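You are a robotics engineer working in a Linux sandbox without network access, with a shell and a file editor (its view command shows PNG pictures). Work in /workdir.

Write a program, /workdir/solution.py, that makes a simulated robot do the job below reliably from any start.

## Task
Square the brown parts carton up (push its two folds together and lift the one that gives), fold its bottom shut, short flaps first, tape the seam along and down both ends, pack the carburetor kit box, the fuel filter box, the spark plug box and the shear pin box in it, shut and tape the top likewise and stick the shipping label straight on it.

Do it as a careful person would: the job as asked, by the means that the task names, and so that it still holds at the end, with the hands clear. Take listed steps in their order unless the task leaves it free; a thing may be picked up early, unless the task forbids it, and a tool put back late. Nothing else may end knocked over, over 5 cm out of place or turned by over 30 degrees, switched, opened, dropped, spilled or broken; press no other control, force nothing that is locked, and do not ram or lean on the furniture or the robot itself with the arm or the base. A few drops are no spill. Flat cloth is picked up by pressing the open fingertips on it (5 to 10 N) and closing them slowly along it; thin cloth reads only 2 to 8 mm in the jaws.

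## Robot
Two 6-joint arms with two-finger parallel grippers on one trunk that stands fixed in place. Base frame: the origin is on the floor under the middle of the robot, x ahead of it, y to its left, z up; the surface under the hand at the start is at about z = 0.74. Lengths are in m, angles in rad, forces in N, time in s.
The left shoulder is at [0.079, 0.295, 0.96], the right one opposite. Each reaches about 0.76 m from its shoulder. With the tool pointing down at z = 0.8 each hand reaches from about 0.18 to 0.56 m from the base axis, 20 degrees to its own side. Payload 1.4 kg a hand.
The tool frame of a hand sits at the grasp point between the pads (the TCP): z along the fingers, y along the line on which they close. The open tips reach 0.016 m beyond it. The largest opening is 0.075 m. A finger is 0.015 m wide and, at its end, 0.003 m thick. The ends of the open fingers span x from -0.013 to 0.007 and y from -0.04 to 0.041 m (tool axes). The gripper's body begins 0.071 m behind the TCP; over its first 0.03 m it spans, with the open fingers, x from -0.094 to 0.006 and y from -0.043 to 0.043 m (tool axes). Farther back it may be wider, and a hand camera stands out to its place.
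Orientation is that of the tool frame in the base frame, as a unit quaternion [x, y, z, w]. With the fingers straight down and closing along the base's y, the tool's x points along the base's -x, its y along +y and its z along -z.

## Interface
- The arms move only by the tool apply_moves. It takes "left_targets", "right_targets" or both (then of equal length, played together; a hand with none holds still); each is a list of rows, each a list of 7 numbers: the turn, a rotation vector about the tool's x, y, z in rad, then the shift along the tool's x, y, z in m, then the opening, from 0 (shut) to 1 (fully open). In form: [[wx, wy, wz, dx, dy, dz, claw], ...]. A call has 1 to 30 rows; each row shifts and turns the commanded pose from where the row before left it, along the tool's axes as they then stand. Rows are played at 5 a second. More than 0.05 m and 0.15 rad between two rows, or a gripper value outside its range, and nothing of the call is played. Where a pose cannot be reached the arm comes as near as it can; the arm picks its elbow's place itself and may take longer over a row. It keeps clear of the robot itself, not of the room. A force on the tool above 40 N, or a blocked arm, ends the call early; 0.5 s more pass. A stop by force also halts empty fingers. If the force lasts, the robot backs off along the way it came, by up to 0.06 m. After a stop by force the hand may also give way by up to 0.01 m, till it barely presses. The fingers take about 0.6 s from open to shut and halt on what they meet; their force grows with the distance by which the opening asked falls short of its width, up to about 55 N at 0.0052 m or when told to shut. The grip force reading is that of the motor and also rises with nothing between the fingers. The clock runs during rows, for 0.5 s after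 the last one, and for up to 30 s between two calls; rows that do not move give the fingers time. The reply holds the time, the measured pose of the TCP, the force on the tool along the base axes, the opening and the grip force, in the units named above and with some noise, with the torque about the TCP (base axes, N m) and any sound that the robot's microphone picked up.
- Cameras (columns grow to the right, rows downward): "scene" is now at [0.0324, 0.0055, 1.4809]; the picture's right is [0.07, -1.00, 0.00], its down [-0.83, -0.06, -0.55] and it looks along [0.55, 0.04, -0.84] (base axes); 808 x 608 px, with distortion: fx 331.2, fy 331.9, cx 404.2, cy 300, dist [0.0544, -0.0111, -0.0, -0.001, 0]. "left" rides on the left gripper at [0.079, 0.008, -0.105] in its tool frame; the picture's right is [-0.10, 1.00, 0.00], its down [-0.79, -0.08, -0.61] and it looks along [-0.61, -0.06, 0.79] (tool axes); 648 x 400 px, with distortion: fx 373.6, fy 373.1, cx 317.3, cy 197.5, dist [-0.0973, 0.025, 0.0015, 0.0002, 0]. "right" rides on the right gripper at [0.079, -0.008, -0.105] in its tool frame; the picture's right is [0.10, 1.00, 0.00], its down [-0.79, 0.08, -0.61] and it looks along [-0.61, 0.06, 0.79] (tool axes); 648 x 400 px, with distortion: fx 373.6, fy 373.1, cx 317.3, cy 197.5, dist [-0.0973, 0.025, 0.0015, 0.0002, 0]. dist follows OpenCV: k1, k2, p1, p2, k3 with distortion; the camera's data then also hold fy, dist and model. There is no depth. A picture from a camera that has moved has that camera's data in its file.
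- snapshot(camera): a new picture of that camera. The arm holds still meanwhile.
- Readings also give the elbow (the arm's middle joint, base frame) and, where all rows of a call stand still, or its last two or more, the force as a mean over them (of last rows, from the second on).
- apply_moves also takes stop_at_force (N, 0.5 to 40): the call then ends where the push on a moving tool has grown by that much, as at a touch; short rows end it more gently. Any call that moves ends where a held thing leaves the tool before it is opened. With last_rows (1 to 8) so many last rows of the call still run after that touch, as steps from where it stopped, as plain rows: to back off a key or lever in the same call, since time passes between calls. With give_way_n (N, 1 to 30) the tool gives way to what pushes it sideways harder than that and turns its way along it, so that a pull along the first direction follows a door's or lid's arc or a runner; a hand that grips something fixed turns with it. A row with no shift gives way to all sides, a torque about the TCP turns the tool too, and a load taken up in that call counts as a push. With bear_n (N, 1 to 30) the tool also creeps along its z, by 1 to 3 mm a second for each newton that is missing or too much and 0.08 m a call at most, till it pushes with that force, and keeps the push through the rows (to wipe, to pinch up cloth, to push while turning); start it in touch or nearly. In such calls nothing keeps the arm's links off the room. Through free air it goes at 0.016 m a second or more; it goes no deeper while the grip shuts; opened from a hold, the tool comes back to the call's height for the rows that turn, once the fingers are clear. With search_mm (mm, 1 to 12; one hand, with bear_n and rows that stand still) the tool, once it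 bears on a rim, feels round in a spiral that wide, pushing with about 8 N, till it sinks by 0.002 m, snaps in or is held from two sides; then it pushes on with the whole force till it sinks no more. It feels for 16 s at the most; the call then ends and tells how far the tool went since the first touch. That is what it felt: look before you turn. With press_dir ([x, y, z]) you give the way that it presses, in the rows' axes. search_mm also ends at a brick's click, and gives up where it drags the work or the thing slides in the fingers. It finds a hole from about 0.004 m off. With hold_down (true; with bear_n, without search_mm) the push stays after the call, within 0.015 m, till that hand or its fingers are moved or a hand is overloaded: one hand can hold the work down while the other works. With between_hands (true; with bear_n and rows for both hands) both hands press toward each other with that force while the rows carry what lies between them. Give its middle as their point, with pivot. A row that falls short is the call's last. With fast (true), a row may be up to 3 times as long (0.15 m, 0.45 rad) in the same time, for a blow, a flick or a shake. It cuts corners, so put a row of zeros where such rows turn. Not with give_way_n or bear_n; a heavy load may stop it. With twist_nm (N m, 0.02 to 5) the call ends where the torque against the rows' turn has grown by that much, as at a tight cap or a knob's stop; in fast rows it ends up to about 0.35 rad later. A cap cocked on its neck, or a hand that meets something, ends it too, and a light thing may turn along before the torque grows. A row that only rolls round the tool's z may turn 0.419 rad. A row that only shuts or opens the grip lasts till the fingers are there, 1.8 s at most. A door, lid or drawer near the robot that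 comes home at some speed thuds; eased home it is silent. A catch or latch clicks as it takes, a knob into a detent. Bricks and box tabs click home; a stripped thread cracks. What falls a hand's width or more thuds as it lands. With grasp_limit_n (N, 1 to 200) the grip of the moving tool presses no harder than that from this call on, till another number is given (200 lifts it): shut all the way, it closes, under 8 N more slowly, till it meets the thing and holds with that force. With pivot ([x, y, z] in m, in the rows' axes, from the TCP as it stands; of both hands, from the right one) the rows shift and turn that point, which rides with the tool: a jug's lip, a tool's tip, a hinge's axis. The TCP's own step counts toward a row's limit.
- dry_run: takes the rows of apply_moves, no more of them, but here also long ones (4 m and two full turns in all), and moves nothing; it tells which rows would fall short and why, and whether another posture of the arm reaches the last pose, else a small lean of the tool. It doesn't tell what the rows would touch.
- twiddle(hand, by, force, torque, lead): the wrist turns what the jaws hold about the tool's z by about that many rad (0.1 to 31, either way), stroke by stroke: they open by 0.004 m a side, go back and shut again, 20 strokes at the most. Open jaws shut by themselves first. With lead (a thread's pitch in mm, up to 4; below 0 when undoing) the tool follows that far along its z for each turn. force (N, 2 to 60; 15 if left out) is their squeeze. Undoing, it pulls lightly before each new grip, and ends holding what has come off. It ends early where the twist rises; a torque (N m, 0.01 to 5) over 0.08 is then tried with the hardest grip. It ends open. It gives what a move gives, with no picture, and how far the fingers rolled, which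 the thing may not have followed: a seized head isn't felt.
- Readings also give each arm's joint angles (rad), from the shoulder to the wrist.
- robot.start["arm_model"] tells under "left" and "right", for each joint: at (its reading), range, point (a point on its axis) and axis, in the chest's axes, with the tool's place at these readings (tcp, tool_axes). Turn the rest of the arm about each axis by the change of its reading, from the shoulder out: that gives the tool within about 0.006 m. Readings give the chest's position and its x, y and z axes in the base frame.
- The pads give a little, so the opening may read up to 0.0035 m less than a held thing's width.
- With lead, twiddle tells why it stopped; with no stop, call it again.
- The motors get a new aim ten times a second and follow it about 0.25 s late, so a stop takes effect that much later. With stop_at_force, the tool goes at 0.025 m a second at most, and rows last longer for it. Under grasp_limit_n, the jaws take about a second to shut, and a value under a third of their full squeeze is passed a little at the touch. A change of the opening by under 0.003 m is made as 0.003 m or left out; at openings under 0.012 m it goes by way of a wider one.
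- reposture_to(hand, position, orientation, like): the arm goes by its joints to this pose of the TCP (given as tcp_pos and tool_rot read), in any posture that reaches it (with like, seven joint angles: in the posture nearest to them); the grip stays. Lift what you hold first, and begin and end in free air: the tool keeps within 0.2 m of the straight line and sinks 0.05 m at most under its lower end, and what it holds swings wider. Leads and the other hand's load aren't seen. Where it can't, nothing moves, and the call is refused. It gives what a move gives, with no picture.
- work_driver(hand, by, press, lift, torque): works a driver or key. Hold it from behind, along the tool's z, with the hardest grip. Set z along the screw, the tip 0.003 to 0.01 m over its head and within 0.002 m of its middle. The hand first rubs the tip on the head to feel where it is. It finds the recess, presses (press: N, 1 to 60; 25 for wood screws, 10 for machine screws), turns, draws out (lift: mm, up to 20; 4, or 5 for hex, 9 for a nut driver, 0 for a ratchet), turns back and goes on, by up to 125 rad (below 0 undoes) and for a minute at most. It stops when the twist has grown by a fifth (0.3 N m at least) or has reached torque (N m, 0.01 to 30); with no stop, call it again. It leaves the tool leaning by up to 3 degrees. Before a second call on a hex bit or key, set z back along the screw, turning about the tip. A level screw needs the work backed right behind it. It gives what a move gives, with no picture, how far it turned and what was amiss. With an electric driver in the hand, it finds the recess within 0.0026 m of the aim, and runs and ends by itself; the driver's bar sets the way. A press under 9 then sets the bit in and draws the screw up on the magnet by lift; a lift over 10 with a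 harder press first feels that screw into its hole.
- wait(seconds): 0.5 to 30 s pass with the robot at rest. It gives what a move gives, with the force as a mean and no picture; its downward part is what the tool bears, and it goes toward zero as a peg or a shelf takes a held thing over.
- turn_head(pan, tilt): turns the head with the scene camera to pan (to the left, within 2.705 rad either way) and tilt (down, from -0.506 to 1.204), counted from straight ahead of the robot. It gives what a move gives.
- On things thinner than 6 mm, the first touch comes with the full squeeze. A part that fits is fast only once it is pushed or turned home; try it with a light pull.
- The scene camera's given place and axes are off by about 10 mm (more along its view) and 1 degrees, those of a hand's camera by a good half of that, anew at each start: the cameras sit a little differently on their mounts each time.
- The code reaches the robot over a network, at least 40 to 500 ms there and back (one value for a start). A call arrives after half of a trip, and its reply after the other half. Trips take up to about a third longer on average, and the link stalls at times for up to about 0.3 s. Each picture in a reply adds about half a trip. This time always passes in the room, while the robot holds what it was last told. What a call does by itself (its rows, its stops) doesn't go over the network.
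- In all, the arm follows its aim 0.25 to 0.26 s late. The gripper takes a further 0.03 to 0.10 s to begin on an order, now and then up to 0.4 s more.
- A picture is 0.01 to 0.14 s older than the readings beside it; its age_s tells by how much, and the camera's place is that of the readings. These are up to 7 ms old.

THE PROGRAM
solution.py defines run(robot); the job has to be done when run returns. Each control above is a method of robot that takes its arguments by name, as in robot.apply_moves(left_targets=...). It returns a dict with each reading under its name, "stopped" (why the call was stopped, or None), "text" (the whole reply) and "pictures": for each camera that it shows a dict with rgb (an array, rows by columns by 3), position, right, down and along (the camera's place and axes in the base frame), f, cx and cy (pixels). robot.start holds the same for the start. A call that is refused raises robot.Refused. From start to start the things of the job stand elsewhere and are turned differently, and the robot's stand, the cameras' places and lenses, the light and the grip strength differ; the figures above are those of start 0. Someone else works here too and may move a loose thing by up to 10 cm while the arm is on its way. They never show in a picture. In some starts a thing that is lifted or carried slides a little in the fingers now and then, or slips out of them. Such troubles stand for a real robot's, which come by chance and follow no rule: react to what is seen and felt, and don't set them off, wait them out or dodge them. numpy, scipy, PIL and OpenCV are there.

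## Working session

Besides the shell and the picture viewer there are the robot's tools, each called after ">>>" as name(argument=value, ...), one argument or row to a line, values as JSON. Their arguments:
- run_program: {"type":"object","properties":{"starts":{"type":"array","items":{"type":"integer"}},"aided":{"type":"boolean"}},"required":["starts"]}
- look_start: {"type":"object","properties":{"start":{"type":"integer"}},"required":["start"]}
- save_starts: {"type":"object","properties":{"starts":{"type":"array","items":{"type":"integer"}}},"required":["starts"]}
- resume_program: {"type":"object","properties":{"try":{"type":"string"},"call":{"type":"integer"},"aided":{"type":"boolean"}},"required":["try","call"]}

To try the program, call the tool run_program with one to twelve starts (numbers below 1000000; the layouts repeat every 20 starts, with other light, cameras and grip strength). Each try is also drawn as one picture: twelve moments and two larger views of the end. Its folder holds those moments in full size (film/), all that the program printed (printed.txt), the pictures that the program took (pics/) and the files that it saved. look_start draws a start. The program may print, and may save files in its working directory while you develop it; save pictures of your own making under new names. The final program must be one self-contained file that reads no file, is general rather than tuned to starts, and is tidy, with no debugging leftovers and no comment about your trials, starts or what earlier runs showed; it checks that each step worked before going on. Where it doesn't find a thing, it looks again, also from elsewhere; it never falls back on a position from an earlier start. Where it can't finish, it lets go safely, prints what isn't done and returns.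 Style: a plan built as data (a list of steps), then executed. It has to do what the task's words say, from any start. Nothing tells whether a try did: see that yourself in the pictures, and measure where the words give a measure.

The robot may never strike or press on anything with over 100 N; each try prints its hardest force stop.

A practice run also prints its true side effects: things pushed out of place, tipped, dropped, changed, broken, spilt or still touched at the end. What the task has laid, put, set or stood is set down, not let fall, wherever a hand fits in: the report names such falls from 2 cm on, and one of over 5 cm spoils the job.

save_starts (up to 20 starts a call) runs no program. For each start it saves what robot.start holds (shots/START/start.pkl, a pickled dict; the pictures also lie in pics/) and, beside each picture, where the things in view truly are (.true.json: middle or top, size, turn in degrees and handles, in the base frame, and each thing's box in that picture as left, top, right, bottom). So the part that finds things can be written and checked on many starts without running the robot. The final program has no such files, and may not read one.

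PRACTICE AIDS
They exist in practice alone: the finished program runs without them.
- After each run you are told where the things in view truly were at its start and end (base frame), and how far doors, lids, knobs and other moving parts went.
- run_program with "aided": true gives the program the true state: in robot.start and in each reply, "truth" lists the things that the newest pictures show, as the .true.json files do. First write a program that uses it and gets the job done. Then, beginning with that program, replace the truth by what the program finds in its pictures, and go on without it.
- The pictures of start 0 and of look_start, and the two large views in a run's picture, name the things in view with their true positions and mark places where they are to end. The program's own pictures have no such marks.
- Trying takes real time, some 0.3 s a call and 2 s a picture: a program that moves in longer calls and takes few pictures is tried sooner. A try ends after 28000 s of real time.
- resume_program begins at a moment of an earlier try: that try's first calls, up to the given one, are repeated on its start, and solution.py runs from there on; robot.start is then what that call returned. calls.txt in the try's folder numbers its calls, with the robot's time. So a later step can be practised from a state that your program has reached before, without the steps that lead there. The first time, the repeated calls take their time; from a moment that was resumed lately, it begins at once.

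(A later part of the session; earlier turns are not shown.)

```bash
cd /workdir; cat src/62_square.py src/64_flaps.py src/68_turn.py src/90_plan.py
```

```text
# ---------------------------------------------------------------------------------------------
# Squaring the carton
# ---------------------------------------------------------------------------------------------

NAIL = vec(0, WIDEST / 2, .016)      # the inner face of one open fingertip


def raise_flap(job):
    """The left hand pins the flat carton, and a right fingertip bends its upper bottom flap up."""
    body, flat = job.body, job.flat
    left, right = body.arms
    job.find(flat)
    ahead = level(flat.bearing)
    pin = Goal(flat.point(.02, -.05, .012), tool(flat.bearing / 2 - 88, 40, -85), 0)
    nail = Goal(flat.point(-.155, -.075, 0), tool(flat.bearing + 15, 28, -76), 1, at=NAIL)
    job.travel(left, pin.shifted(Z * .04))
    job.travel(right, nail.shifted(Z * .04))
    body.move({left: [pin, replace(pin, push=-18 * Z)], right: [nail, replace(nail, push=-5 * Z)]}, step=.01)
    pin, floor = left.here(), right.point(NAIL)[2] - TABLE
    note('floor', floor, pin.place[2] - TABLE)  #DEV
    nail = replace(nail, place=flat.point(-.135, -.075, floor))
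    body.move({left: [replace(pin, push=-18 * Z), replace(pin, push=-18 * Z - 4 * ahead)],
               right: [replace(nail, push=-3 * Z), replace(nail, push=6 * ahead - 3 * Z)]}, step=.006)
    edge = (right.point(NAIL) - nail.place) @ ahead
    note('edge', edge + .007)  #DEV
    crease, force, last = nail.place + ahead * (edge + Carton.FLAP), 7, None

    def ray(angle):
        return Z * sin(angle) - ahead * cos(angle)

    for _ in range(14):
        reached = atan((right.point(NAIL) - crease)[2], (crease - right.point(NAIL)) @ ahead)
        note('flap', reached, size(right.point(NAIL) - crease), force)  #DEV
        if reached > 70:
            break
        if last is not None and reached - last < 5:
            force = min(force + 1, 14)
        last, target = reached, min(reached + 12, 74)
        push = force * ray((reached + target) / 2 + 90) - 4 * ray((reached + target) / 2)
        body.move({left: [replace(pin, push=at_height(-.6 * push, -18))],
                   right: [replace(nail, place=crease + Carton.FLAP * ray(target), push=push)]}, step=.01)
    body.move({left: [replace(pin, push=-10 * Z), pin.shifted(Z * .02)],
               right: [replace(nail, place=flat.point(back, -.075, up)) for back, up in ((-.11, .06), (-.15, .05))]},
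              step=.015)
    body.go(left, pin.shifted(vec(0, .15, .13)))
    body.go(right, replace(nail, place=flat.point(-.16, -.10, .13)))
    job.park()
    body.look()


def flap_hold(corner, wall, angle, **more):
    """The right hand on the raised flap, given the left end of its crease and its wall's axes."""
    inward = wall @ vec(cos(angle), 0, -sin(angle))
    return Goal(corner - wall[:, 1] * .095 - inward * .043, frame(inward, -wall[:, 1]), **more)


def pinch_flap(job):
    body, flat = job.body, job.flat
    right = body.right
    hold = flap_hold(flat.point(-.053, .03, .009), spin(Z, flat.bearing), 44, grip=.85)
    job.travel(right, hold.shifted(-hold.turn[:, 2] * .055))
    body.look(right)  #DEV
    body.go(right, hold, step=.01)
    body.set_grip(right, 0)
    body.look(right)  #DEV
    if not .0012 < right.opening < .009:
        raise Trouble('the flap is not between the fingers')


def unfolding(share):
    """The held wall's corner and axes, and the axes of the wall beside it, part way through."""
    def part(first, last):
        return first + (last - first) * share

    beside = spin(Z, part(5, 50)) @ spin(Y, part(8, 34)) @ spin(X, -part(12, 16))
    corner = vec(part(.33, .45), part(-.06, -.01), part(.96, 1.09) + .4 * share * (1 - share))
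    return corner, beside @ spin(X, 176 * share), beside


def unfold(job):
    """Lift the carton by the flap and roll it against the left hand, so that its folds close in."""
    body = job.body
    left, right = body.arms

    def hands(share, lead):
        corner, wall, beside = unfolding(share)
        post = Goal(corner + beside @ vec(.035, .105, .005 - lead), tool(-62 - 6 * share, 46 + 20 * share, -45), 0)
        return post, flap_hold(corner, wall, 36, grip=0)

    post, hold = hands(0, -.05)
    body.go(right, right.here().shifted(Z * .08), hold)
    body.travel(left, post.shifted(vec(0, .08, .03)), job.blocks())
    body.go(left, post)
    for shares in ((0, .1, .2, .3), (.4, .5, .6), (.7, .8, .9, 1)):
        posts, holds = zip(*[hands(share, .015 * share) for share in shares])
        body.move({left: posts, right: holds}, step=.02)
        body.look()  #DEV
    post, hold = hands(1, .04)
    body.go(left, post, step=.01)
    body.wait(4)
    body.look()  #DEV
    corner, _, beside = unfolding(1)
    body.go(left, *[replace(post, place=corner + beside @ spin(X, angle) @ vec(.035, .105, .005)) for angle in (20, 40)],
            Goal(vec(.38, .2, 1.15), tool(-50, 70, -45)), step=.02)
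    job.park(left)
    body.look()  #DEV


def stand_up(job):
    """Stand the squared carton bottom up, bend the held flap straight again and let go."""
    body = job.body
    right = body.right
    carton = Carton(WORK_PLACE, WORK_BEARING, np.zeros(4))
    wall = np.c_[-Z, carton.along, -carton.across]
    corner = carton.point(Carton.LENGTH / 2, -Carton.WIDTH / 2, -Carton.BOARD)
    start, lying, _ = unfolding(1)
    body.go(right, *[flap_hold(start + (corner + Z * .035 - start) * share, blend(lying, wall, share), 36)
                     for share in (.25, .5, .75, 1)])
    body.look()  #DEV
    body.go(right, flap_hold(corner - Z * .005, wall, 35), step=.01)
    corner = corner - Z * .005 + right.point() - flap_hold(corner - Z * .005, wall, 35).place
    body.go(right, *[flap_hold(corner, wall, angle, push=-5 * Z) for angle in (35, 25, 15, 5)], step=.01)
    body.look()  #DEV
    here = right.here()
    body.go(right, here)
    body.set_grip(right, .8)
    body.go(right, here.shifted(Z * .03), here.shifted(vec(-.01, -.03, .06)), step=.015)
    job.carton = carton
    job.park()
    job.see_carton()


# ---------------------------------------------------------------------------------------------
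# Folding the flaps
# ---------------------------------------------------------------------------------------------

@dataclass
class Fold:
    """A fingertip that turns a flap about its crease."""
    arm: Arm
    crease: np.ndarray
    inward: np.ndarray
    turns: dict             # the hand's bearing, tilt and roll at some angles of the flap
    grip: float
    radius: float = .055
    force: float = 4
    outward: float = 0
    at: np.ndarray = field(default_factory=TIP.copy)

    def ray(self, angle):
        return Z * cos(angle) + self.inward * sin(angle)

    def felt(self):
        """The fingertip's angle about the crease, and its distance from it."""
        offset = self.arm.point(self.at) - self.crease
        return nearest(atan(offset @ self.inward, offset[2]), 60), math.hypot(offset @ self.inward, offset[2])

    def goal(self, angle, push=NOTHING):
        return Goal(self.crease + self.radius * self.ray(angle), tool_along(angle, self.turns), self.grip, push, self.at)

    def beside(self, inward, up, angle):
        return Goal(self.crease + self.inward * inward + Z * up, tool_along(angle, self.turns), self.grip, at=self.at)


def turn_flaps(body, folds, goal, steady=None, wiggle=NOTHING, lead=14, most=10, tries=16):
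    """Turn flaps in step, each with no more force than it needs, and tell if they got there.

    With one flap alone, the other hand stays at the goal `steady` and takes up the level force.
    """
    before, trim = None, NOTHING
    for _ in range(tries):
        angles, radii = np.array([fold.felt() for fold in folds]).T
        note('felt', angles, radii, [(fold.force, round(fold.outward * 10)) for fold in folds], trim)  #DEV
        if angles.min() > goal - 3:
            return True
        targets = np.minimum(angles + lead, min(angles.min() + 2 * lead, goal + 2))
        stuck = np.zeros(len(folds), bool) if before is None else (
            (angles - before[0] < .3 * (before[1] - before[0])) & (before[1] - before[0] > 5))
        sways = (1, -.7, 0) if stuck.any() and angles.max() > 50 else (0,)
        goals = {}
        for k, fold in enumerate(folds):
            fold.force = min(most, fold.force + stuck[k])
            fold.outward = float(np.clip(fold.outward + 100 * (fold.radius - radii[k]), -2.5, 2.5))
            between = (angles[k] + targets[k]) / 2
            push = fold.force * fold.ray(between + 90) + fold.outward * fold.ray(between)
            goals[fold.arm] = [fold.goal(targets[k], push + wiggle * sway * fold.arm.side) for sway in sways]
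        if steady:
            other = body.other(fold.arm)
            trim = (trim + 120 * at_height(steady.place - other.point(steady.at), 0)).clip(-4, 4)
            goals[other] = [replace(steady, push=steady.push + trim - at_height(push, 0))]
        before = angles, targets
        body.move(goals, step=.012)
    return False


def fold_short_flaps(job):
    """Bend both short flaps well past shut, so that they spring back to level."""
    body, carton = job.body, job.see_carton()
    bearing = carton.bearing
    near = Fold(body.left, carton.point(-.109, 0, -.008), carton.along,
                {-45: (bearing, 42, 0), 0: (bearing, 24, 0), 25: (bearing, 25, 0), 60: (bearing, 35, 0),
                 100: (bearing, 42, 0), 145: (bearing, 30, 0)}, 1)
    far = Fold(body.right, carton.point(.109, 0, -.008), -carton.along,
               {-45: (bearing + 110, 52, 30), 0: (bearing + 122, 52, 30), 45: (bearing + 122, 48, 35),
                90: (bearing + 142, 41, 24), 145: (bearing + 130, 28, 6)}, 0)
    folds = near, far
    edges = [(fold, Carton.FLAP * sin(angle), Carton.FLAP * cos(angle) - .02, angle)
             for fold, angle in zip(folds, np.minimum(carton.flaps, 0))]
    for fold, inward, _, _ in edges:
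        job.travel(fold.arm, fold.beside(inward - .04, .11, -45))
    body.move({fold.arm: [fold.beside(inward - .035, up, angle)] for fold, inward, up, angle in edges})
    body.look()  #DEV
    body.move({fold.arm: [replace(fold.beside(inward - .005, up, angle), push=2 * fold.inward)]
               for fold, inward, up, angle in edges}, step=.012)
    turn_flaps(body, folds, 45)
    body.look()  #DEV
    for fold in folds:
        fold.force = 5
    turn_flaps(body, folds, 130, wiggle=carton.across * 3)
    body.wait(5)
    body.look()  #DEV
    body.move({fold.arm: [fold.beside(.045, .01, 90), fold.beside(.035, .05, 60), fold.beside(.015, .11, 60)]
               for fold in folds}, step=.02)
    job.park()
    job.see_carton([90, 90, *carton.flaps[2:]])


def fold_long_flaps(job):
    """Press the long flaps shut, one after the other, until they are creased."""
    body, carton = job.body, job.see_carton()
    left = Fold(body.left, carton.point(-.02, .079, -.004), -carton.across,
                {0: (-94, 52, -7), 90: (-94, 44, -42)}, 0, .058, 6, 1)
    right = Fold(body.right, carton.point(-.02, -.079, -.004), carton.across,
                 {0: (carton.bearing + 90, 45, 90)}, 1, .053, 5, -1, NAIL)
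    splay = min(carton.flaps[3], 0)
    job.travel(left.arm, left.beside(-.035, .12, 0))
    job.travel(right.arm, right.beside(.07 * sin(splay) - .035, .12, 0))
    backstop = left.beside(0, .032, 0)
    body.move({left.arm: [backstop.shifted(carton.across * .025)], right.arm: [right.beside(.05 * sin(splay) - .03, .047, 0)]})
    body.move({left.arm: [backstop], right.arm: [right.goal(splay)]}, step=.012)
    turn_flaps(body, [right], 87, backstop)
    body.look()  #DEV
    pin = right.goal(90, -8 * Z)
    body.move({left.arm: [backstop.shifted(carton.across * .012), left.goal(-12), left.goal(0)], right.arm: [pin]}, step=.012)
    turn_flaps(body, [left], 87, pin)
    body.move({left.arm: [left.goal(90, -8 * Z)], right.arm: [right.goal(90, -8 * Z)]}, step=.012)
    body.wait(10)
    body.look()  #DEV
    body.move({fold.arm: [fold.goal(60), fold.goal(30), fold.beside(.01, .11, 30)] for fold in (left, right)}, step=.02)
    job.park()
    if job.see_carton([90, 90, 53, 53]).flaps[2:].min() < 30:
        raise Trouble('a long flap is not creased')


# ---------------------------------------------------------------------------------------------
# Carrying the carton between both hands
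# ---------------------------------------------------------------------------------------------

TURNING_PLACE = vec(.42, 0, TABLE)


def palm(arm, place, bearing, pitch, out=0., squeeze=0., lift=0.):
    """An open hand with the outer face of a finger flat on a long wall of a carton at this place."""
    outward = level(bearing + 90) * arm.side
    return Goal(place + outward * (Carton.WIDTH / 2 + Carton.BOARD + out),
                tool(bearing, pitch) @ spin(X, 18 * arm.side), 1, Z * lift - outward * squeeze,
                vec(-.022, -arm.side * .052, -.02))


def carry(job, height, pitch, path):
    """Squeeze the carton between both hands, take it through (place, bearing, pitch) and let go."""
    body, carton = job.body, job.carton
    start = at_height(carton.place, height), carton.bearing

    def hands(*poses, step=.012):
        body.move({arm: [palm(arm, *pose) for pose in poses] for arm in body.arms}, step=step, swing=.1)

    def span():
        return size(np.subtract(*[arm.point(palm(arm, *start, 0).at) for arm in body.arms]))

    for arm in body.arms:
        job.travel(arm, palm(arm, start[0] + Z * .02, start[1], min(pitch, 45), .05))
    hands((*start, pitch, .03), step=.025)
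    hands((*start, pitch, .005), (*start, pitch, 0, 7))
    body.look()  #DEV
    for pose in path[:-1]:
        note('span', span())  #DEV
        if not .135 < span() < .185:
            break
        hands((*pose, 0, 7, .5))
    else:
        pose = path[-1]
        body.look()  #DEV
        hands((pose[0] + Z * .015, *pose[1:], 0, 7, .5), (pose[0] - Z * .006, *pose[1:], 0, 7))
        hands((*pose, .03))
        carton.place, carton.bearing = at_height(pose[0], TABLE), pose[1]
        hands((pose[0] + Z * .02, pose[1], max(pose[2], 20), .055), step=.025)
        return
    raise Trouble('the carton is not between the hands')


def shift_carton(job, place, bearing):
    carton = job.see_carton()
    height = carton.middle[2] + .008
    carry(job, height, 30, [(at_height(carton.place + (place - carton.place) * share, height + .018 * (share < 1)),
                             carton.bearing + (bearing - carton.bearing) * share, 30) for share in (0, .5, .99, 1)])
    job.park()
    job.see_carton()


def quarter_turn(job):
    """Tip the carton a quarter turn away from the robot, in the air."""
    carton = job.see_carton()
    low, high, end = ((.865, .925, .849), (.86, .90, .80))[carton.quarters]
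    path = [(at_height(carton.place, (low + high) / 2), carton.bearing, 68)]
    path += [(at_height(TURNING_PLACE, high), 0, pitch) for pitch in (56, 37, 19, 0)]
    carry(job, low, 68, path + [(at_height(TURNING_PLACE, end), 0, -17)])
    carton.quarters += 1
    job.park()
    job.see_carton([0] * 4)


def carry_out(job, what, step, *arguments):
    step(job, *arguments)


PLAN = [('survey', survey), ('raise', raise_flap), ('pinch', pinch_flap), ('unfold', unfold), ('stand', stand_up),
        ('short', fold_short_flaps), ('long', fold_long_flaps),
        ('turn gun', turn_gun), ('take gun', take_gun), ('tape', tape), ('put gun', put_gun),
        ('centre', shift_carton, TURNING_PLACE, 0), ('q1', quarter_turn), ('q2', quarter_turn),
        ('back', shift_carton, WORK_PLACE, WORK_BEARING), ('spread', spread_short_flaps),
        *[('pack', pack, number) for number in range(4)],
        ('short', fold_short_flaps), ('long', fold_long_flaps), ('take gun', take_gun), ('tape', tape), ('put gun', put_gun),
        ('return gun', return_gun)]
```

```bash
cd /workdir; cat src/66_tape.py src/70_pack.py
```

```text
# ---------------------------------------------------------------------------------------------
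# The tape gun
# ---------------------------------------------------------------------------------------------

@dataclass
class GunGrip:
    """A grip on the gun's handle: the fingertips' place and the hand's axes, in the gun's axes."""
    tip: np.ndarray
    turn: np.ndarray

    def own(self, point):
        """A point of the gun in the tool frame."""
        return (point - self.tip) @ self.turn + TIP

    def goal(self, roller, axes, push=NOTHING, borne=1., grip=0):
        weight = borne * Gun.WEIGHT * Z
        return Goal(roller, axes @ self.turn, grip, push + weight, self.own(Gun.ROLLER),
                    np.cross(axes @ (Gun.BALANCE - Gun.ROLLER), weight))

    def lying(self, gun, rise=0., **more):
        return self.goal(gun.point(Gun.ROLLER + Z * rise), spin(Z, gun.bearing), **more)

    def load(self):
        balls = np.r_[ball_row(-.05 * X, .05 * X, .016, 5), ball_row(vec(.18, -.02, 0), Gun.ROLLER, .024, 3),
                      [[*(Gun.ROLL + .03 * level(angle)), .028] for angle in range(0, 360, 60)]]
        return np.c_[self.own(balls[:, :3]), balls[:, 3]]


# The gun can be reached as it lies only with the first grip, and can tape only with the second.
TURNING_GRIP = GunGrip(vec(0, 0, -.022), tool(0, 0))
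TAPING_GRIP = GunGrip(vec(.05, 0, -.022), tool(0, 8, 180))


def grip_gun(job, hold):
    """Take the gun by its handle and lift it off the table."""
    body, gun = job.body, job.gun
    right = body.right
    job.find(gun)
    job.travel(right, hold.lying(gun, .07, borne=0, grip=.8))
    body.go(right, hold.lying(gun, .03, borne=0, grip=.8))
    body.go(right, hold.lying(gun, borne=0, grip=.8), step=.012)
    body.set_grip(right, 0, grasp_limit_n=200)
    if not .015 < right.opening < .027:
        raise Trouble('the handle of the tape gun is not between the fingers')
    right.load = hold.load()
    body.go(right, hold.lying(gun, .01), hold.lying(gun, .045), step=.015)
    note('gun', DEV.gun_error(right, hold))  #DEV


def lay_gun(job, hold, spot):
    """Lay the gun down at a spot and take the hand away."""
    body, right = job.body, job.body.right
    body.travel(right, hold.lying(spot, .05), job.blocks(job.gun))
    body.go(right, hold.lying(spot, .01), hold.lying(spot, -.002, borne=0), step=.008)
    here = right.here()
    body.set_grip(right, .8)
    right.load = None
    job.gun.place, job.gun.bearing = spot.place, spot.bearing
    body.go(right, here.shifted(Z * .02), right.ease(here.shifted(Z * .09)))
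    job.park(right)


def turning_spot(job):
    """A free spot near its own where the gun, turned crosswise, can be taken with either grip."""
    home, right = job.gun_home, job.body.right
    blocks = job.blocks(job.gun) + [upright(WORK_PLACE, 0, .3, .36, .01)]
    spots = []
    for ahead in np.arange(-.14, .03, .02):
        for aside in np.arange(-.16, .05, .02):
            for bearing in range(-150, -70, 10):
                roll = home.point(Gun.ROLL + vec(ahead, aside, 0))
                spots.append(Gun(roll - spin(Z, bearing) @ Gun.ROLL, bearing))

    def merit(spot):
        room = min(spot.block().floor_gap(block) for block in blocks)
        if room < 0:
            return room - 1
        reach = min(right.comfort(hold.lying(spot, rise, grip=.8), blocks)
                    for hold in (TURNING_GRIP, TAPING_GRIP) for rise in (0, .07))
        return min(reach, 10 * room, .3) - .3 * size(spot.point(Gun.ROLL) - home.point(Gun.ROLL))

    return max(spots, key=merit)


def turn_gun(job):
    job.gun_spot = turning_spot(job)
    grip_gun(job, TURNING_GRIP)
    lay_gun(job, TURNING_GRIP, job.gun_spot)


def return_gun(job):
    grip_gun(job, TURNING_GRIP)
    lay_gun(job, TURNING_GRIP, job.gun_home)
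    job.find(job.gun)


class Taping:
    """One run of the gun's roller: up the far end, along the seam and down the near end.

    The roller's place is counted along, across and up from the middle of the carton's upper face.
    `lean` is how far the handle leans toward the robot.
    """
    END, RADIUS = Carton.LENGTH / 2 + Carton.BOARD, .013

    def __init__(self, job):
        self.job, self.body, self.carton = job, job.body, job.carton
        self.trim = 0.          # added across to the commands, to keep the roller on the seam
        self.bias = NOTHING     # what the roller's place reads too much, as found by touch
        self.hold = None        # the left hand's goal

    def roller(self):
        offset = self.body.right.point(TAPING_GRIP.own(Gun.ROLLER)) - self.carton.point(0, 0, 0)
        return offset @ spin(Z, self.carton.bearing) - self.bias

    def goal(self, along, up, lean, ahead=0., down=0.):
        carton = self.carton
        axes = spin(Z, carton.bearing) @ spin(Y, -lean) @ np.c_[-Z, X, -Y]
        return TAPING_GRIP.goal(carton.point(*(self.bias + (along, self.trim, up))), axes, carton.along * ahead - Z * down)

    def roll(self, along, up, lean, ahead=0., down=0., step=.008):
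        """Move the roller while it pushes; the left hand pushes back. Tells if tape ran."""
        goals = {self.body.right: [self.goal(along, up, lean, ahead, down)]}
        if self.hold:
            goals[self.body.left] = [replace(self.hold, push=self.hold.push - self.carton.along * ahead * .7)]
        self.body.heard = ''
        self.body.move(goals, step=step)
        self.trim -= .7 * self.roller()[1]
        note('roller', self.roller(), DEV.true_roller(self), self.trim)  #DEV
        return 'rip' in self.body.heard

    def straddle(self):
        """The open left hand presses both long flaps shut, near the end that is taped last."""
        body, carton = self.body, self.carton
        press = Goal(carton.point(-.07, 0, 0), tool(carton.bearing, 38), 1)
        self.job.travel(body.left, press.shifted(Z * .09))
        body.go(body.left, press.shifted(Z * .035), press.shifted(Z * .015, push=-8 * Z),
                press.shifted(Z * .008, push=-11 * Z), step=.012)
        self.hold = replace(press, push=-12 * Z, grip=.4)
        body.go(body.left, *[replace(self.hold, grip=grip) for grip in (.9, .8, .7, .6, .5, .4, .4)], step=.012)
        note('straddle', (body.left.point() - press.place) @ spin(Z, carton.bearing))  #DEV

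    def far_end(self):
        body, wall, up = self.body, self.END + self.RADIUS, -.055
        body.travel(body.right, self.goal(wall + .035, .04, 5), self.job.blocks(self.job.gun))
        self.roll(wall + .03, up, 2, step=.02)
        for along in np.arange(wall + .005, wall - .07, -.012):
            self.roll(along, up, 2)
            if self.roller()[0] - along > .016:
                break
        else:
            raise Trouble('the roller does not meet the far end of the carton')
        self.bias = vec(self.roller()[0] - wall, 0, 0)
        self.roll(wall, up, 2, -6)
        self.bias = self.bias + vec(self.roller()[0] - wall, 0, 0)
        while self.roller()[0] > wall - .015:
            up += .01 if up < -.02 else .005
            if up > .04:
                raise Trouble('the roller does not get over the far edge of the carton')
            self.roll(wall, up, np.interp(up, (-.04, .02), (2, 10)), np.interp(up, (-.005, .012), (-6, -4.5)))
        self.roll(self.roller()[0], self.RADIUS, 12, -1, 7)
        if abs(self.roller()[2] - self.RADIUS) > .02:
            raise Trouble('the roller is not on top of the carton')
        self.bias = self.bias + vec(0, 0, self.roller()[2] - self.RADIUS)
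        note('bias', self.bias)  #DEV

    def seam(self):
        body, carton = self.body, self.carton
        for along in (.09, .07, .045, .02):
            self.roll(along, self.RADIUS, 13, -1, 7)
        here, self.hold = body.left.here(), None
        body.go(body.left, here, *[here.shifted(spin(Z, carton.bearing) @ step) for step in (
            vec(-.02, 0, .015), vec(-.05, 0, .03), vec(-.06, .05, .05), vec(-.03, .18, .06))], step=.015)
        for along, lean in ((-.01, 14), (-.04, 18), (-.065, 28), (-.085, 40)):
            self.roll(along, self.RADIUS, lean, -1, 7)

    def near_end(self):
        body, carton = self.body, self.carton
        brace = Goal(carton.point(.06, 0, 0), tool(-95, 57), 1)
        body.go(body.left, body.left.ease(brace.shifted(carton.across * .08 + Z * .07)), brace.shifted(Z * .025))
        self.hold = replace(brace, push=-9 * Z)
        body.go(body.left, brace, self.hold, step=.012)
        self.roll(-.095, self.RADIUS, 48, 0, 6)
        along, _, top = self.roller()
        while self.roller()[2] > top - .006 and along > -.17:
            along -= .005
            self.roll(along, top, 48, 0, np.interp(along, (-.118, -.106), (3.5, 6)))
        wall = -self.END - self.RADIUS
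        self.roll(wall - .005, -.016, 48)
        self.roll(wall, -.016, 48, 3)
        for up in (-.014, -.028, -.04, -.05):
            self.roll(wall, up, 48, 6.5, .5)
        for lean in (40, 32, 24):
            self.roll(wall, -.05, lean, 5)
        self.roll(wall - .03, -.045, 28)
        self.hold = None
        self.roll(wall - .035, .06, 22, step=.02)
        here = body.left.here()
        body.go(body.left, here, body.left.ease(here.shifted(carton.across * .06 + Z * .06)), step=.02)


def take_gun(job):
    job.see_carton()
    grip_gun(job, TAPING_GRIP)


def tape(job):
    run = Taping(job)
    run.straddle()
    job.body.look()  #DEV
    run.far_end()
    job.body.look()  #DEV
    run.seam()
    job.body.look()  #DEV
    run.near_end()
    job.body.look()  #DEV


def put_gun(job):
    job.park(job.body.left)
    lay_gun(job, TAPING_GRIP, job.gun_spot)
    job.see_carton([90] * 4)


# ---------------------------------------------------------------------------------------------
# The boxes
# ---------------------------------------------------------------------------------------------

@dataclass
class BoxGrip:
    """A grip across a box: the fingertips' distance from its middle, the hand's tilt and its depth."""
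    along: float
    tilt: float
    depth: float = .013

    def tip(self, box):
        return vec(self.along, 0, box.measures[2] / 2 - self.depth)

    def goal(self, box, middle, axes, grip=0):
        return Goal(middle + axes @ self.tip(box), axes @ tool(0, self.tilt), grip)

    def lying(self, box, rise=0., grip=0):
        return self.goal(box, box.block().middle + Z * rise, spin(Z, box.bearing), grip)

    def load(self, box):
        length, width, height = box.measures
        balls = np.concatenate([ball_row(vec(height - length, side, 0) / 2, vec(length - height, side, 0) / 2,
                                         height / 2, 4) for side in (height - width, width - height)])
        return np.c_[(balls[:, :3] - self.tip(box)) @ tool(0, self.tilt) + TIP, balls[:, 3]]


@dataclass
class Slot:
    """A box's place on the carton's floor: its middle along the seam, and its inner side across."""
    along: float
    across: float
    hold: BoxGrip
    lean: float


# The hand only fits into the middle of the carton, so it holds each box by an end, and leans.
SLOTS = [Slot(-.046, .010, BoxGrip(.038, 3), 14), Slot(-.050, -.014, BoxGrip(.030, 3), -11),
         Slot(.048, -.010, BoxGrip(-.034, 12), -14), Slot(.050, .013, BoxGrip(-.025, 16), 12)]


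ANY_GRIPS = [BoxGrip(along, tilt, .018) for along in (0, -.025, .025) for tilt in (0, 10, 20, 30, 40)]
WORK_AREA = upright(vec(.4, 0), 0, .42, .47, .01)


def grip_ease(job, box, hold, lying):
    blocks = job.blocks(box)
    return min(.25, *(job.body.left.comfort(hold.lying(lying, rise, 1), blocks) for rise in (0, .04)))


def best_grip(job, box, holds):
    """The easiest of these grips on a box as it lies: its ease, the grip and the box's bearing."""
    turns = [replace(box, bearing=nearest(box.bearing + flip, 0)) for flip in (0, 180)]
    return max(((grip_ease(job, box, hold, turned), hold, turned.bearing) for hold in holds for turned in turns),
               key=lambda each: each[0] - .001 * each[1].tilt - abs(each[1].along) - 1e-4 * abs(each[2]))


def grip_box(job, box, hold, bearing):
    """Look at a box from close by, take it and lift it off the table."""
    body, left = job.body, job.body.left
    box.bearing = bearing
    job.travel(left, replace(hold, along=-.015).lying(box, .075, 1))
    body.wait(.5)
    seen = replace(box)
    if not seen.find(body.look(left)) or size(seen.place - box.place) > .025 or abs(
            nearest(seen.bearing - bearing, 0, 180)) > 15:
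        raise Trouble(f'the {box.name} is not where it was')
    note('box', seen.place - box.place, nearest(seen.bearing - bearing, 0, 180), DEV.box_error(seen))  #DEV
    box.place, box.bearing = seen.place, nearest(seen.bearing, bearing, 180)
    body.go(left, left.ease(hold.lying(box, .055, 1)), step=.02)
    trim = body.creep(left, *[hold.lying(box, rise, 1) for rise in (.035, .024, .014, .006, 0)])
    body.set_grip(left, 0, grasp_limit_n=15)
    left.load = hold.load(box)
    body.go(left, hold.lying(box, .015).shifted(trim), left.ease(hold.lying(box, .05)), step=.012)


def see_grip(job, box, hold):
    """How the box truly sits in the hand."""
    left = job.body.left
    if abs(left.opening - box.measures[1] + .001) > .005:
        raise Trouble(f'the {box.name} is not between the fingers')
    view, tip, turn = job.body.look(left), left.point(), left.turn()

    def shape(values):
        axes = turn @ tool(0, values[1]).T
        middle = tip - axes @ BoxGrip(*values[:3]).tip(box) + axes[:, 1] * values[3]
        return [Block(middle, axes, vec(*box.measures) / 2).corners()]

    fit = Fit(view, box.evidence(view, 31), shape, [(hold.along, hold.tilt, hold.depth, 0)], (.006, 6, .004, .002),
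              balanced(view)[..., 2] < 0)
    note('held', fit.values[[0, 2, 3]], float(fit.values[1]), hold.along, hold.tilt, round(fit.quality * 100), DEV.box_in_hand(left, box))  #DEV
    return hold


def put_box(job, box, hold, spot):
    """Set the held box down on the table."""
    body, left = job.body, job.body.left
    job.travel(left, hold.lying(spot, .05), box)
    trim = body.creep(left, *[hold.lying(spot, rise) for rise in (.025, .012, .004, -.003)])
    body.set_grip(left, 1)
    left.load, box.place, box.bearing = None, spot.place, spot.bearing
    body.go(left, hold.lying(box, .03, 1).shifted(trim), left.ease(hold.lying(box, .08, 1)), step=.015)
    job.park(left)


def free_spot(job, box, hold):
    """A spot out of the way, from which a box is easy to pack."""
    blocks, packing = job.blocks(box), SLOTS[job.boxes.index(box)].hold
    spots = [replace(box, place=vec(x, y, TABLE), bearing=bearing) for x in np.arange(.3, .54, .03)
             for y in np.arange(.27, .52, .03) for bearing in (-30, 0, 30)]

    def merit(spot):
        room = min(.045 + spot.block().floor_gap(WORK_AREA), *(spot.block().floor_gap(block) for block in blocks))
        if room < .02 or not job.on_table(replace(spot.block(), half=spot.block().half + (.02, .02, 0))):
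            return -1
        return min(4 * room, grip_ease(job, box, hold, spot), grip_ease(job, box, packing, spot)) - .1 * size(
            spot.place - box.place)

    best = max(spots, key=merit)
    if merit(best) < 0:
        raise Trouble(f'there is no room for the {box.name}')
    return best


def move_box(job, box):
    job.find(box)
    _, hold, bearing = best_grip(job, box, ANY_GRIPS)
    spot = free_spot(job, box, hold)
    note('move', box.name, _, hold.along, hold.tilt, spot.place, spot.bearing)  #DEV
    grip_box(job, box, hold, bearing)
    put_box(job, box, see_grip(job, box, hold), spot)
    job.find(box)


def clear_work_area(job):
    for box in sorted(job.boxes, key=lambda box: -box.place[1]):
        if box.block().floor_gap(WORK_AREA) < 0:
            move_box(job, box)


def spread_short_flaps(job):
    """Bend both short flaps outward, out of the way of the hand's camera."""
    body, carton = job.body, job.see_carton()
    folds = (Fold(body.left, carton.point(-.107, 0, -.008), -carton.along, {0: (carton.bearing, 20, 0)}, 1, .05),
             Fold(body.right, carton.point(.107, 0, -.008), carton.along, {0: (carton.bearing + 80, 38, -10)}, 0, .05))
    for fold in folds:
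        job.travel(fold.arm, fold.beside(-.025, .11, 0))
    body.move({fold.arm: [fold.beside(-.025, .05, 0), fold.goal(-5, 2 * fold.inward)] for fold in folds}, step=.012)
    turn_flaps(body, folds, 58)
    body.wait(4)
    body.look()  #DEV
    body.move({fold.arm: [fold.goal(30), fold.beside(0, .06, 0), fold.beside(0, .11, 0)] for fold in folds}, step=.02)
    job.park()
    if job.see_carton([-35, -35, 0, 0]).flaps[0] > -22:
        raise Trouble('the near flap does not stay out of the way')


def pack(job, number):
    """Set a box down in its slot in the carton."""
    body, left, box, slot = job.body, job.body.left, job.boxes[number], SLOTS[number]
    carton = job.see_carton()
    job.find(box)
    if best_grip(job, box, [slot.hold])[0] < .13:
        move_box(job, box)
    _, hold, bearing = best_grip(job, box, [slot.hold])
    grip_box(job, box, hold, bearing)
    _, width, height = box.measures
    side = math.copysign(1, slot.across)

    def held(rise, grip=0):
        free = np.clip((rise - .045) / .05, 0, 1)
        axes = spin(Z, carton.bearing) @ spin(X, slot.lean * (1 - free))
        edge = carton.point(slot.along * (1 - .2 * free), slot.across * (1 - free) - side * width / 2 * free, 0)
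        middle = at_height(edge, TABLE + 2 * Carton.BOARD + rise) + axes @ vec(0, side * width, height) / 2
        return left.ease(hold.goal(box, middle, axes, grip), .1)

    job.travel(left, held(.24), box)
    hold = see_grip(job, box, hold)
    body.go(left, *[held(rise) for rise in (.19, .16, .13, .1)], step=.02)
    trim = body.creep(left, *[held(rise) for rise in (.075, .055, .04, .025, .01, -.002)])
    body.look(left)  #DEV
    note('down', left.point() - held(0).place, DEV.box_in_hand(left, box))  #DEV
    loose = (width + .008) / WIDEST
    body.set_grip(left, loose)
    left.load, box.packed = None, True
    body.go(left, held(.02, loose).shifted(trim), *[held(rise, loose) for rise in (.045, .07, .1, .13)], step=.015)
    body.look(left)  #DEV
    body.go(left, *[held(rise, loose) for rise in (.16, .19, .23)])
    job.park(left)
    job.see_carton()
    note('packed', DEV.packed(job))  #DEV
```

```bash
cd /workdir; cat dev/harness.py; cat dev/dry.py; cat dev/lg; cat dev/build.py; cat dev/views.py; ls runs | tail -12
```

```text
"""dev runner: logs every call, saves views with truth, checkpoints before each step"""
import sys,os,pickle,time,traceback,glob,shutil
import numpy as np, cv2
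np.set_printoptions(precision=3,suppress=True,linewidth=200)
sys.path.insert(0,'/workdir/build')
import core as C
I=lambda v:','.join(str(int(round(x))) for x in v)
class S: n=0; truth={}; fresh={}; f=None; job=None; step=''; raw=[]; t=0
def log(*a): print(*a,file=S.f,flush=True)
def fmt(x):
    if isinstance(x,(tuple,list)): return '('+' '.join(map(fmt,x))+')'
    if isinstance(x,np.ndarray): return '['+(I(x.ravel()*1e3) if abs(x).max()<1.3 else ','.join(f'{v:.1f}' for v in x.ravel()))+']'
    if isinstance(x,float): return f'{x*1e3:.0f}m' if abs(x)<1 else f'{x:.1f}'
    return str(x)
def note(*a): log('    '+' '.join(map(fmt,a)))
def cstr(T):
    out=[]
    for n,t in T.items():
        if n=='carton':
            c=np.array(t['centre'])
            if 'carton back wall' in T: c=(c+T['carton back wall']['centre'])/2
            out.append(f"C[{I(c*1e3)}]y{t['yaw']:.0f}t{t['tilt']}")
        elif 'now' in t and abs(t['now'])>1.5 and 'back wall' not in n and 'right wall' not in n: out.append(f"{''.join(w[0] for w in n.split()[1:])}{t['now']:.0f}")
    return ' '.join(sorted(out))
def take(r):
    if r.get('truth') is not None:
        S.fresh={t['name'].replace('brown parts ',''):t for t in r['truth']}; S.truth.update(S.fresh)
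    S.t=r.get('t',S.t)
def true_carton(c,T=None):
    T=T or S.truth; f=np.array(T['carton']['centre']); m=(f+T['carton back wall']['centre'])/2
    c.place=C.at_height(m,.74)
    if c.quarters!=1: c.bearing=float(C.nearest(T['carton']['yaw'],-25,180))
    c.shear=T['carton left wall']['now']-90
    names=['right bottom','left bottom','front bottom','back bottom'] if c.quarters==0 else ['left top','right top','front top','back top']
    c.flaps=np.array([T[f'carton {n} flap']['now'] for n in names],float)
    return c
S.true_carton=true_carton
def carton_error(c):
    try: t=true_carton(C.replace(c)); return 'err',(c.place-t.place)[:2],round(c.bearing-t.bearing),'true',I(t.flaps)
    except Exception: return '?'
S.carton_error=carton_error
def gun_pose(arm,hold):
    t=S.fresh.get('red tape gun')
    if not t: return None
    h=np.array(t['handles'][0]); d=np.array(t['centre'])-h; G=arm.turn()@hold.turn.T
    w=C.unit(G[:,2]-C.unit(d)*(G[:,2]@C.unit(d))); Gt=C.frame(w,d)@C.frame(C.Z,C.vec(.0937,.0177,0)).T
    return h+Gt@C.Gun.ROLLER,G
def gun_error(arm,hold):
    p=gun_pose(arm,hold); return p and (p[0]-arm.point(hold.own(C.Gun.ROLLER)))@p[1]
def true_roller(run):
    p=gun_pose(run.body.right,C.TAPING_GRIP); c=true_carton(C.replace(run.carton))
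    return p and (p[0]-c.point(0,0,0))@C.spin(C.Z,c.bearing)
S.gun_error,S.true_roller=gun_error,true_roller
def box_error(b):
    t=S.truth[b.name]; return (b.place-t['centre'])[:2],round(C.nearest(b.bearing-t['yaw'],0,180))
def box_in_hand(a,b):
    t=S.truth[b.name]; return (np.array(t['centre'])-a.point())@a.turn(),'tilt',t.get('tilt'),'z',t['centre'][2],'' if b.name in S.fresh else 'stale'
def packed(job):
    c=true_carton(C.replace(job.carton)); out=[]
    for b in job.boxes:
        t=S.truth[b.name]
        if b.packed: out.append(f"{b.name[:2]} {I((np.array(t['centre'])-c.place)@C.spin(C.Z,c.bearing)*1e3-C.Z*(7.4+500*b.measures[2]))} y{C.nearest(t['yaw']-c.bearing,0,180):.0f} t{t.get('tilt')}"+('' if b.name in S.fresh else '?'))
    return '; '.join(out)
S.box_error,S.box_in_hand,S.packed=box_error,box_in_hand,packed
def auto(robot):
    """the checkpoint that a resumed run starts from"""
    r=robot.start; start=os.getcwd().rsplit('_',1)[1]; best=None
    if 't' in r and r['t']<.01: return None
    for f in glob.glob(f'/workdir/runs/*_{start}/marks.txt'):
        for l in open(f):
            ck,*v=l.split(); v=np.array(v,float); d=abs(v[0]-r['t'])*.002+np.abs(v[1:]-np.r_[r['left_tcp_pos'],r['right_tcp_pos']]).sum()
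            if best is None or d<=best[0]: best=d,os.path.dirname(f)+'/'+ck
    return best[1]
def patch():
    call,look=C.Body.call,C.Body.look
    def mycall(s,name,**kw):
        S.n+=1; r=call(s,name,**kw); take(r)
        if name=='snapshot': return r
        arms=[a for a in s.arms if a.name+'_targets' in kw]
        S.raw.append((S.n,S.step,[(a.reading,a.aim_joints()) for a in s.arms]))
        std=('t:','left_','right_','chest','head pan','left joints allow','right joints allow','stops so far','stopped in')
        extra=' / '.join(l for l in r['text'].split('\n') if not l.startswith(std))
        log(f'#{S.n}',*([name] if not arms else []),*[f"{a.name[0].upper()} {I(a.point()*1e3)} e{I((np.array(r[a.name+'_tcp_pos'])-a.aim[0])*1e3)} o{a.opening*1e3:.0f}" for a in arms],(r['stopped'] or '')[:90],extra[:160],'|',cstr(S.fresh))
        return r
    def mylook(s,arm=None,*a,**k):
        v=look(s,arm,*a,**k); name=arm.name if arm else 'scene'; log(f'#{S.n} look {name} |',cstr(S.fresh))
        v.n=S.n; d=dict(v.__dict__); d['rgb']=cv2.imencode('.png',v.rgb)[1]
        pickle.dump(dict(view=d,truth=dict(S.fresh),all=dict(S.truth),step=S.step,errors=s.errors),open(f'v{S.n:03d}_{name}.pkl','wb'))
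        return v
    C.Body.call,C.Body.look,C.note=mycall,mylook,note; C.DEV=S
def load_view(f):
    d=pickle.load(open(f,'rb')); v=C.View.__new__(C.View); v.__dict__.update(d['view']); v.rgb=cv2.imdecode(v.rgb,1); v.truth=d['truth']; v.all=d['all']; v.step=d['step']; v.errors=d['errors']; return v
def run(robot,resume=None,stop=None,plan=None,after=None):
    """resume: checkpoint file; stop: index of the first step that is not run"""
    S.f=open('log.txt','a'); patch(); take(robot.start); first=0; plan=plan or C.PLAN
    shutil.copy('/workdir/build/core.py','core_used.py')
    resume=resume or auto(robot)
    if resume:
        job,first,S.n,T=pickle.load(open(resume,'rb')); S.truth={**T,**S.truth}; job.body.robot=robot
        for k,x in vars(C.Job(job.body)).items(): vars(job).setdefault(k,x)
        if job.first_view is None: job.on_table=bool
        old=[a.point() for a in job.body.arms]
        if 'left_tcp_pos' in robot.start:
            for a in job.body.arms: a.read(robot.start)
        log('resumed',resume,S.n,[I((a.point()-p)*1e3) for a,p in zip(job.body.arms,old)],'|',cstr(S.fresh))
    else: job=C.Job(C.Body(robot))
    S.job=job; t0=time.time(); end='done'
    for k in range(first,len(plan)+1):
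        if k>first: r=job.body.call('wait',seconds=.5); print(f'ck{k:02d}_{S.n}.pkl',r['t'],*r['left_tcp_pos'],*r['right_tcp_pos'],file=open('marks.txt','a'))
        job.view=None; job.body.robot=None; pickle.dump((job,k,S.n,S.truth),open(f'ck{k:02d}_{S.n}.pkl','wb')); job.body.robot=robot
        if k==len(plan) or (stop is not None and k>=stop): break
        S.step=plan[k][0]; log(f'== {k} {S.step} (call {S.n}, t {S.t:.0f})')
        try: C.carry_out(job,*plan[k])
        except Exception as e:
            end=f'FAIL {k} {S.step}: {e!r}'; log(end); tb=traceback.format_exc(); log('  @',' < '.join(f'{f.name}:{f.lineno}' for f in traceback.extract_tb(e.__traceback__)[::-1][:5])); break
    try:
        if after and end=='done': after(job)
    except Exception as e: end=f'FAIL after: {e!r}'; log(end); log('  @',' < '.join(f'{f.name}:{f.lineno}' for f in traceback.extract_tb(e.__traceback__)[::-1][:5]))
    try: job.body.look(); job.body.call('turn_head',pan=2.6,tilt=-.5)
    except Exception: pass
    pickle.dump(S.raw,open('raw.pkl','wb')); log('END',end,f't {S.t:.0f} real {time.time()-t0:.0f}'); print(end)
"""dry.py layout first last : runs steps on the kinematic stand-in"""
import sys,json,glob,traceback; sys.path[:0]=['/workdir/build','/workdir/dev']
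import core as C, numpy as np
from fake import Fake
class D:
    def __getattr__(s,n): return lambda *a,**k:None
C.DEV=D()
GUNS={3:(.25,-.36,0),6:(.065,-.57,-35),7:(.47,-.58,0),8:(.345,-.46,2),9:(.3,-.45,0),12:(.26,-.53,4),13:(.3,-.41,0),14:(.24,-.47,3),15:(.33,-.4,0),16:(.24,-.45,0),17:(.25,-.38,0)}
def layout(k):
    T={}
    for f in glob.glob(f'/workdir/shots/{k}/pics/*.true.json'):
        t=json.load(open(f))
        for x in (t if isinstance(t,list) else t.get('things',t)): T[x['name']]=x
    return T
def make(k):
    job=C.Job(C.Body(Fake(k))); T=layout(k)
    job.find=lambda *a,**k:None; job.body.look=lambda *a:None; C.Box.find=lambda *a,**k:True; job.see_carton=lambda f=None:(f is not None and setattr(job.carton,'flaps',np.array(f,float)),job.carton)[1]
    if 'brown parts carton' in T:
        x=T['brown parts carton']; y=x['yaw']+90; job.flat.bearing=y; job.flat.place=C.at_height(x['centre'],.74)-C.level(y+90)*.075
    if 'red tape gun' in T: x=T['red tape gun']; job.gun.place=np.array(x['handles'][0]); job.gun.bearing=x['yaw']
    else: job.gun.place=C.vec(*GUNS[k][:2],.769); job.gun.bearing=GUNS[k][2]
    job.gun_home=C.replace(job.gun)
    if 'shipping label' in T: x=T['shipping label']; job.label.place=np.array(x['centre']); job.label.bearing=C.nearest(x['yaw']+90,0,180)
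    for b in job.boxes: x=T[b.name]; b.place=C.at_height(x['centre'],.74); b.bearing=x['yaw']
    job.leaflet=C.Block(C.vec(.66,0,.873),C.spin(C.Y,27),C.vec(.004,.23,.155))
    return job
C.see_grip=lambda j,b,h:h; C.Job.on_table=lambda *a:True
if __name__=='__main__':
    for k in map(int,sys.argv[1].split(',')):
        job=make(k); job.park(); a,b=int(sys.argv[2]),int(sys.argv[3]); out=[]
        if a>4: job.carton=C.Carton(C.WORK_PLACE,C.WORK_BEARING,np.array([88.,88,50,50]) if 6<a<11 else np.zeros(4),int(sys.argv[4]) if len(sys.argv)>4 else 0)
        for p in C.PLAN[a:b]:
            t=job.body.robot.t; job.body.robot.held={'pinch':.003}.get(p[0],.022 if 'gun' in p[0] else .047 if 'pack' in p[0] else 0)
            try: p[1](job,*p[2:]); out.append(f'{p[0]} {job.body.robot.t-t:.0f}s')
            except Exception as e: out.append(f'{p[0]} {e!r} '+' < '.join(f'{f.name}:{f.lineno}' for f in traceback.extract_tb(e.__traceback__)[::-1][:4]))
        print(k,'; '.join(out),*([job.gun_spot.place.round(2),job.gun_spot.bearing] if job.gun_spot else []))
#!/usr/bin/env python3
"""lg RUN[_startS] [from-step] [to-step] [width] : compact log; state only when it changes"""
import sys,glob,re
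run=sys.argv[1]; a=int(sys.argv[2]) if len(sys.argv)>2 else 0; b=int(sys.argv[3]) if len(sys.argv)>3 else 99; W=int(sys.argv[4]) if len(sys.argv)>4 else 170
for d in sorted(glob.glob(f'/workdir/runs/{run}' if '_' in run else f'/workdir/runs/{run}_*'),key=lambda s:int(s.rsplit('start')[1])):
    print('###',d.split('/')[-1]); k=0; last={}; out=[]
    for l in open(d+'/log.txt'):
        l=l.rstrip()
        if l.startswith('== '): k=int(l.split()[1])
        st=''
        if '|' in l and not l.startswith('    '):
            l,_,c=l.rpartition('|'); cur={re.match(r'[A-Za-z]+',t).group():t for t in c.split()}
            if 'C' in cur and len(cur)>=len(last)-2-9*(k<5 or len(cur)>3): st=' '.join([t for n,t in cur.items() if last.get(n)!=t]+[n+'0' for n in last if n not in cur]); last=cur
        if not(a<=k<=b) and not l.startswith(('END','FAIL','  @')): continue
        l=' '.join(l.split(' ')) if l.startswith('    ') else ' '.join(l.split())
        m=re.search(r'L \S+ \S+ o\d+ (?=R)',l)
        if m:
            if m.group()==globals().get('pl'): l=l.replace(pl,'')
            pl=m.group()
        if l.startswith('    ') and out: out[-1]+=' >'+l.strip(); continue
        if re.match(r'#\d+ (wait|turn_head)$',l) and not st: continue
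        out.append(l+(' | '+st if st else ''))
    print('\n'.join(x[:W] for x in out))
#!/usr/bin/env python3
"""build.py -> build/core.py (with #DEV lines) and build/final.py (without)"""
import glob,re
src=''.join(open(f).read() for f in sorted(glob.glob('/workdir/src/*.py')))
open('/workdir/build/core.py','w').write(src+'\ndef note(*a,**k): pass\n')
open('/workdir/build/final.py','w').write(''.join(l for l in src.splitlines(True) if not l.rstrip().endswith('#DEV')))
#!/usr/bin/env python3
"""views.py cols scale crop|- files(v*.pkl)... -> pics/a.png"""
import sys,os; sys.path[:0]=['/workdir/dev']
import harness as H, cv2, numpy as np
def sheet(ims,cols,f='/workdir/pics/a.png'):
    h=max(i.shape[0] for i in ims); w=max(i.shape[1] for i in ims); cols=min(cols,len(ims)); W=np.zeros((h*-(-len(ims)//cols),w*cols,3),np.uint8)
    for k,i in enumerate(ims): W[k//cols*h:k//cols*h+i.shape[0],k%cols*w:k%cols*w+i.shape[1]]=i
    cv2.imwrite(f,W[...,::-1])
def tag(im,t): im=np.ascontiguousarray(im); cv2.rectangle(im,(0,0),(8*len(t),13),(0,0,0),-1); cv2.putText(im,t,(1,10),0,.38,(255,255,0)); return im
if __name__=='__main__':
    cols,sc,crop=int(sys.argv[1]),float(sys.argv[2]),sys.argv[3]; ims=[]
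    for f in sys.argv[4:]:
        v=H.load_view(f); im=v.rgb
        if v.side==0 and crop!='-': x0,y0,x1,y1=map(int,crop.split(',')); im=im[y0:y1,x0:x1]; k=sc
        elif crop!='-': x0,y0,x1,y1=map(int,crop.split(',')); k=sc*(x1-x0)/im.shape[1]
        else: k=sc
        ims.append(tag(cv2.resize(im,None,fx=k,fy=k,interpolation=cv2.INTER_AREA if k<1 else cv2.INTER_CUBIC),f.split('/')[-2].replace('start','s')+' '+os.path.basename(f)[1:-4]))
    sheet(ims,cols)
062_start5
062_start6
062_start7
063_start0
063_start1
063_start4
063_start8
064_start8
065_start8
066_start8
067_start8
068_start8
```

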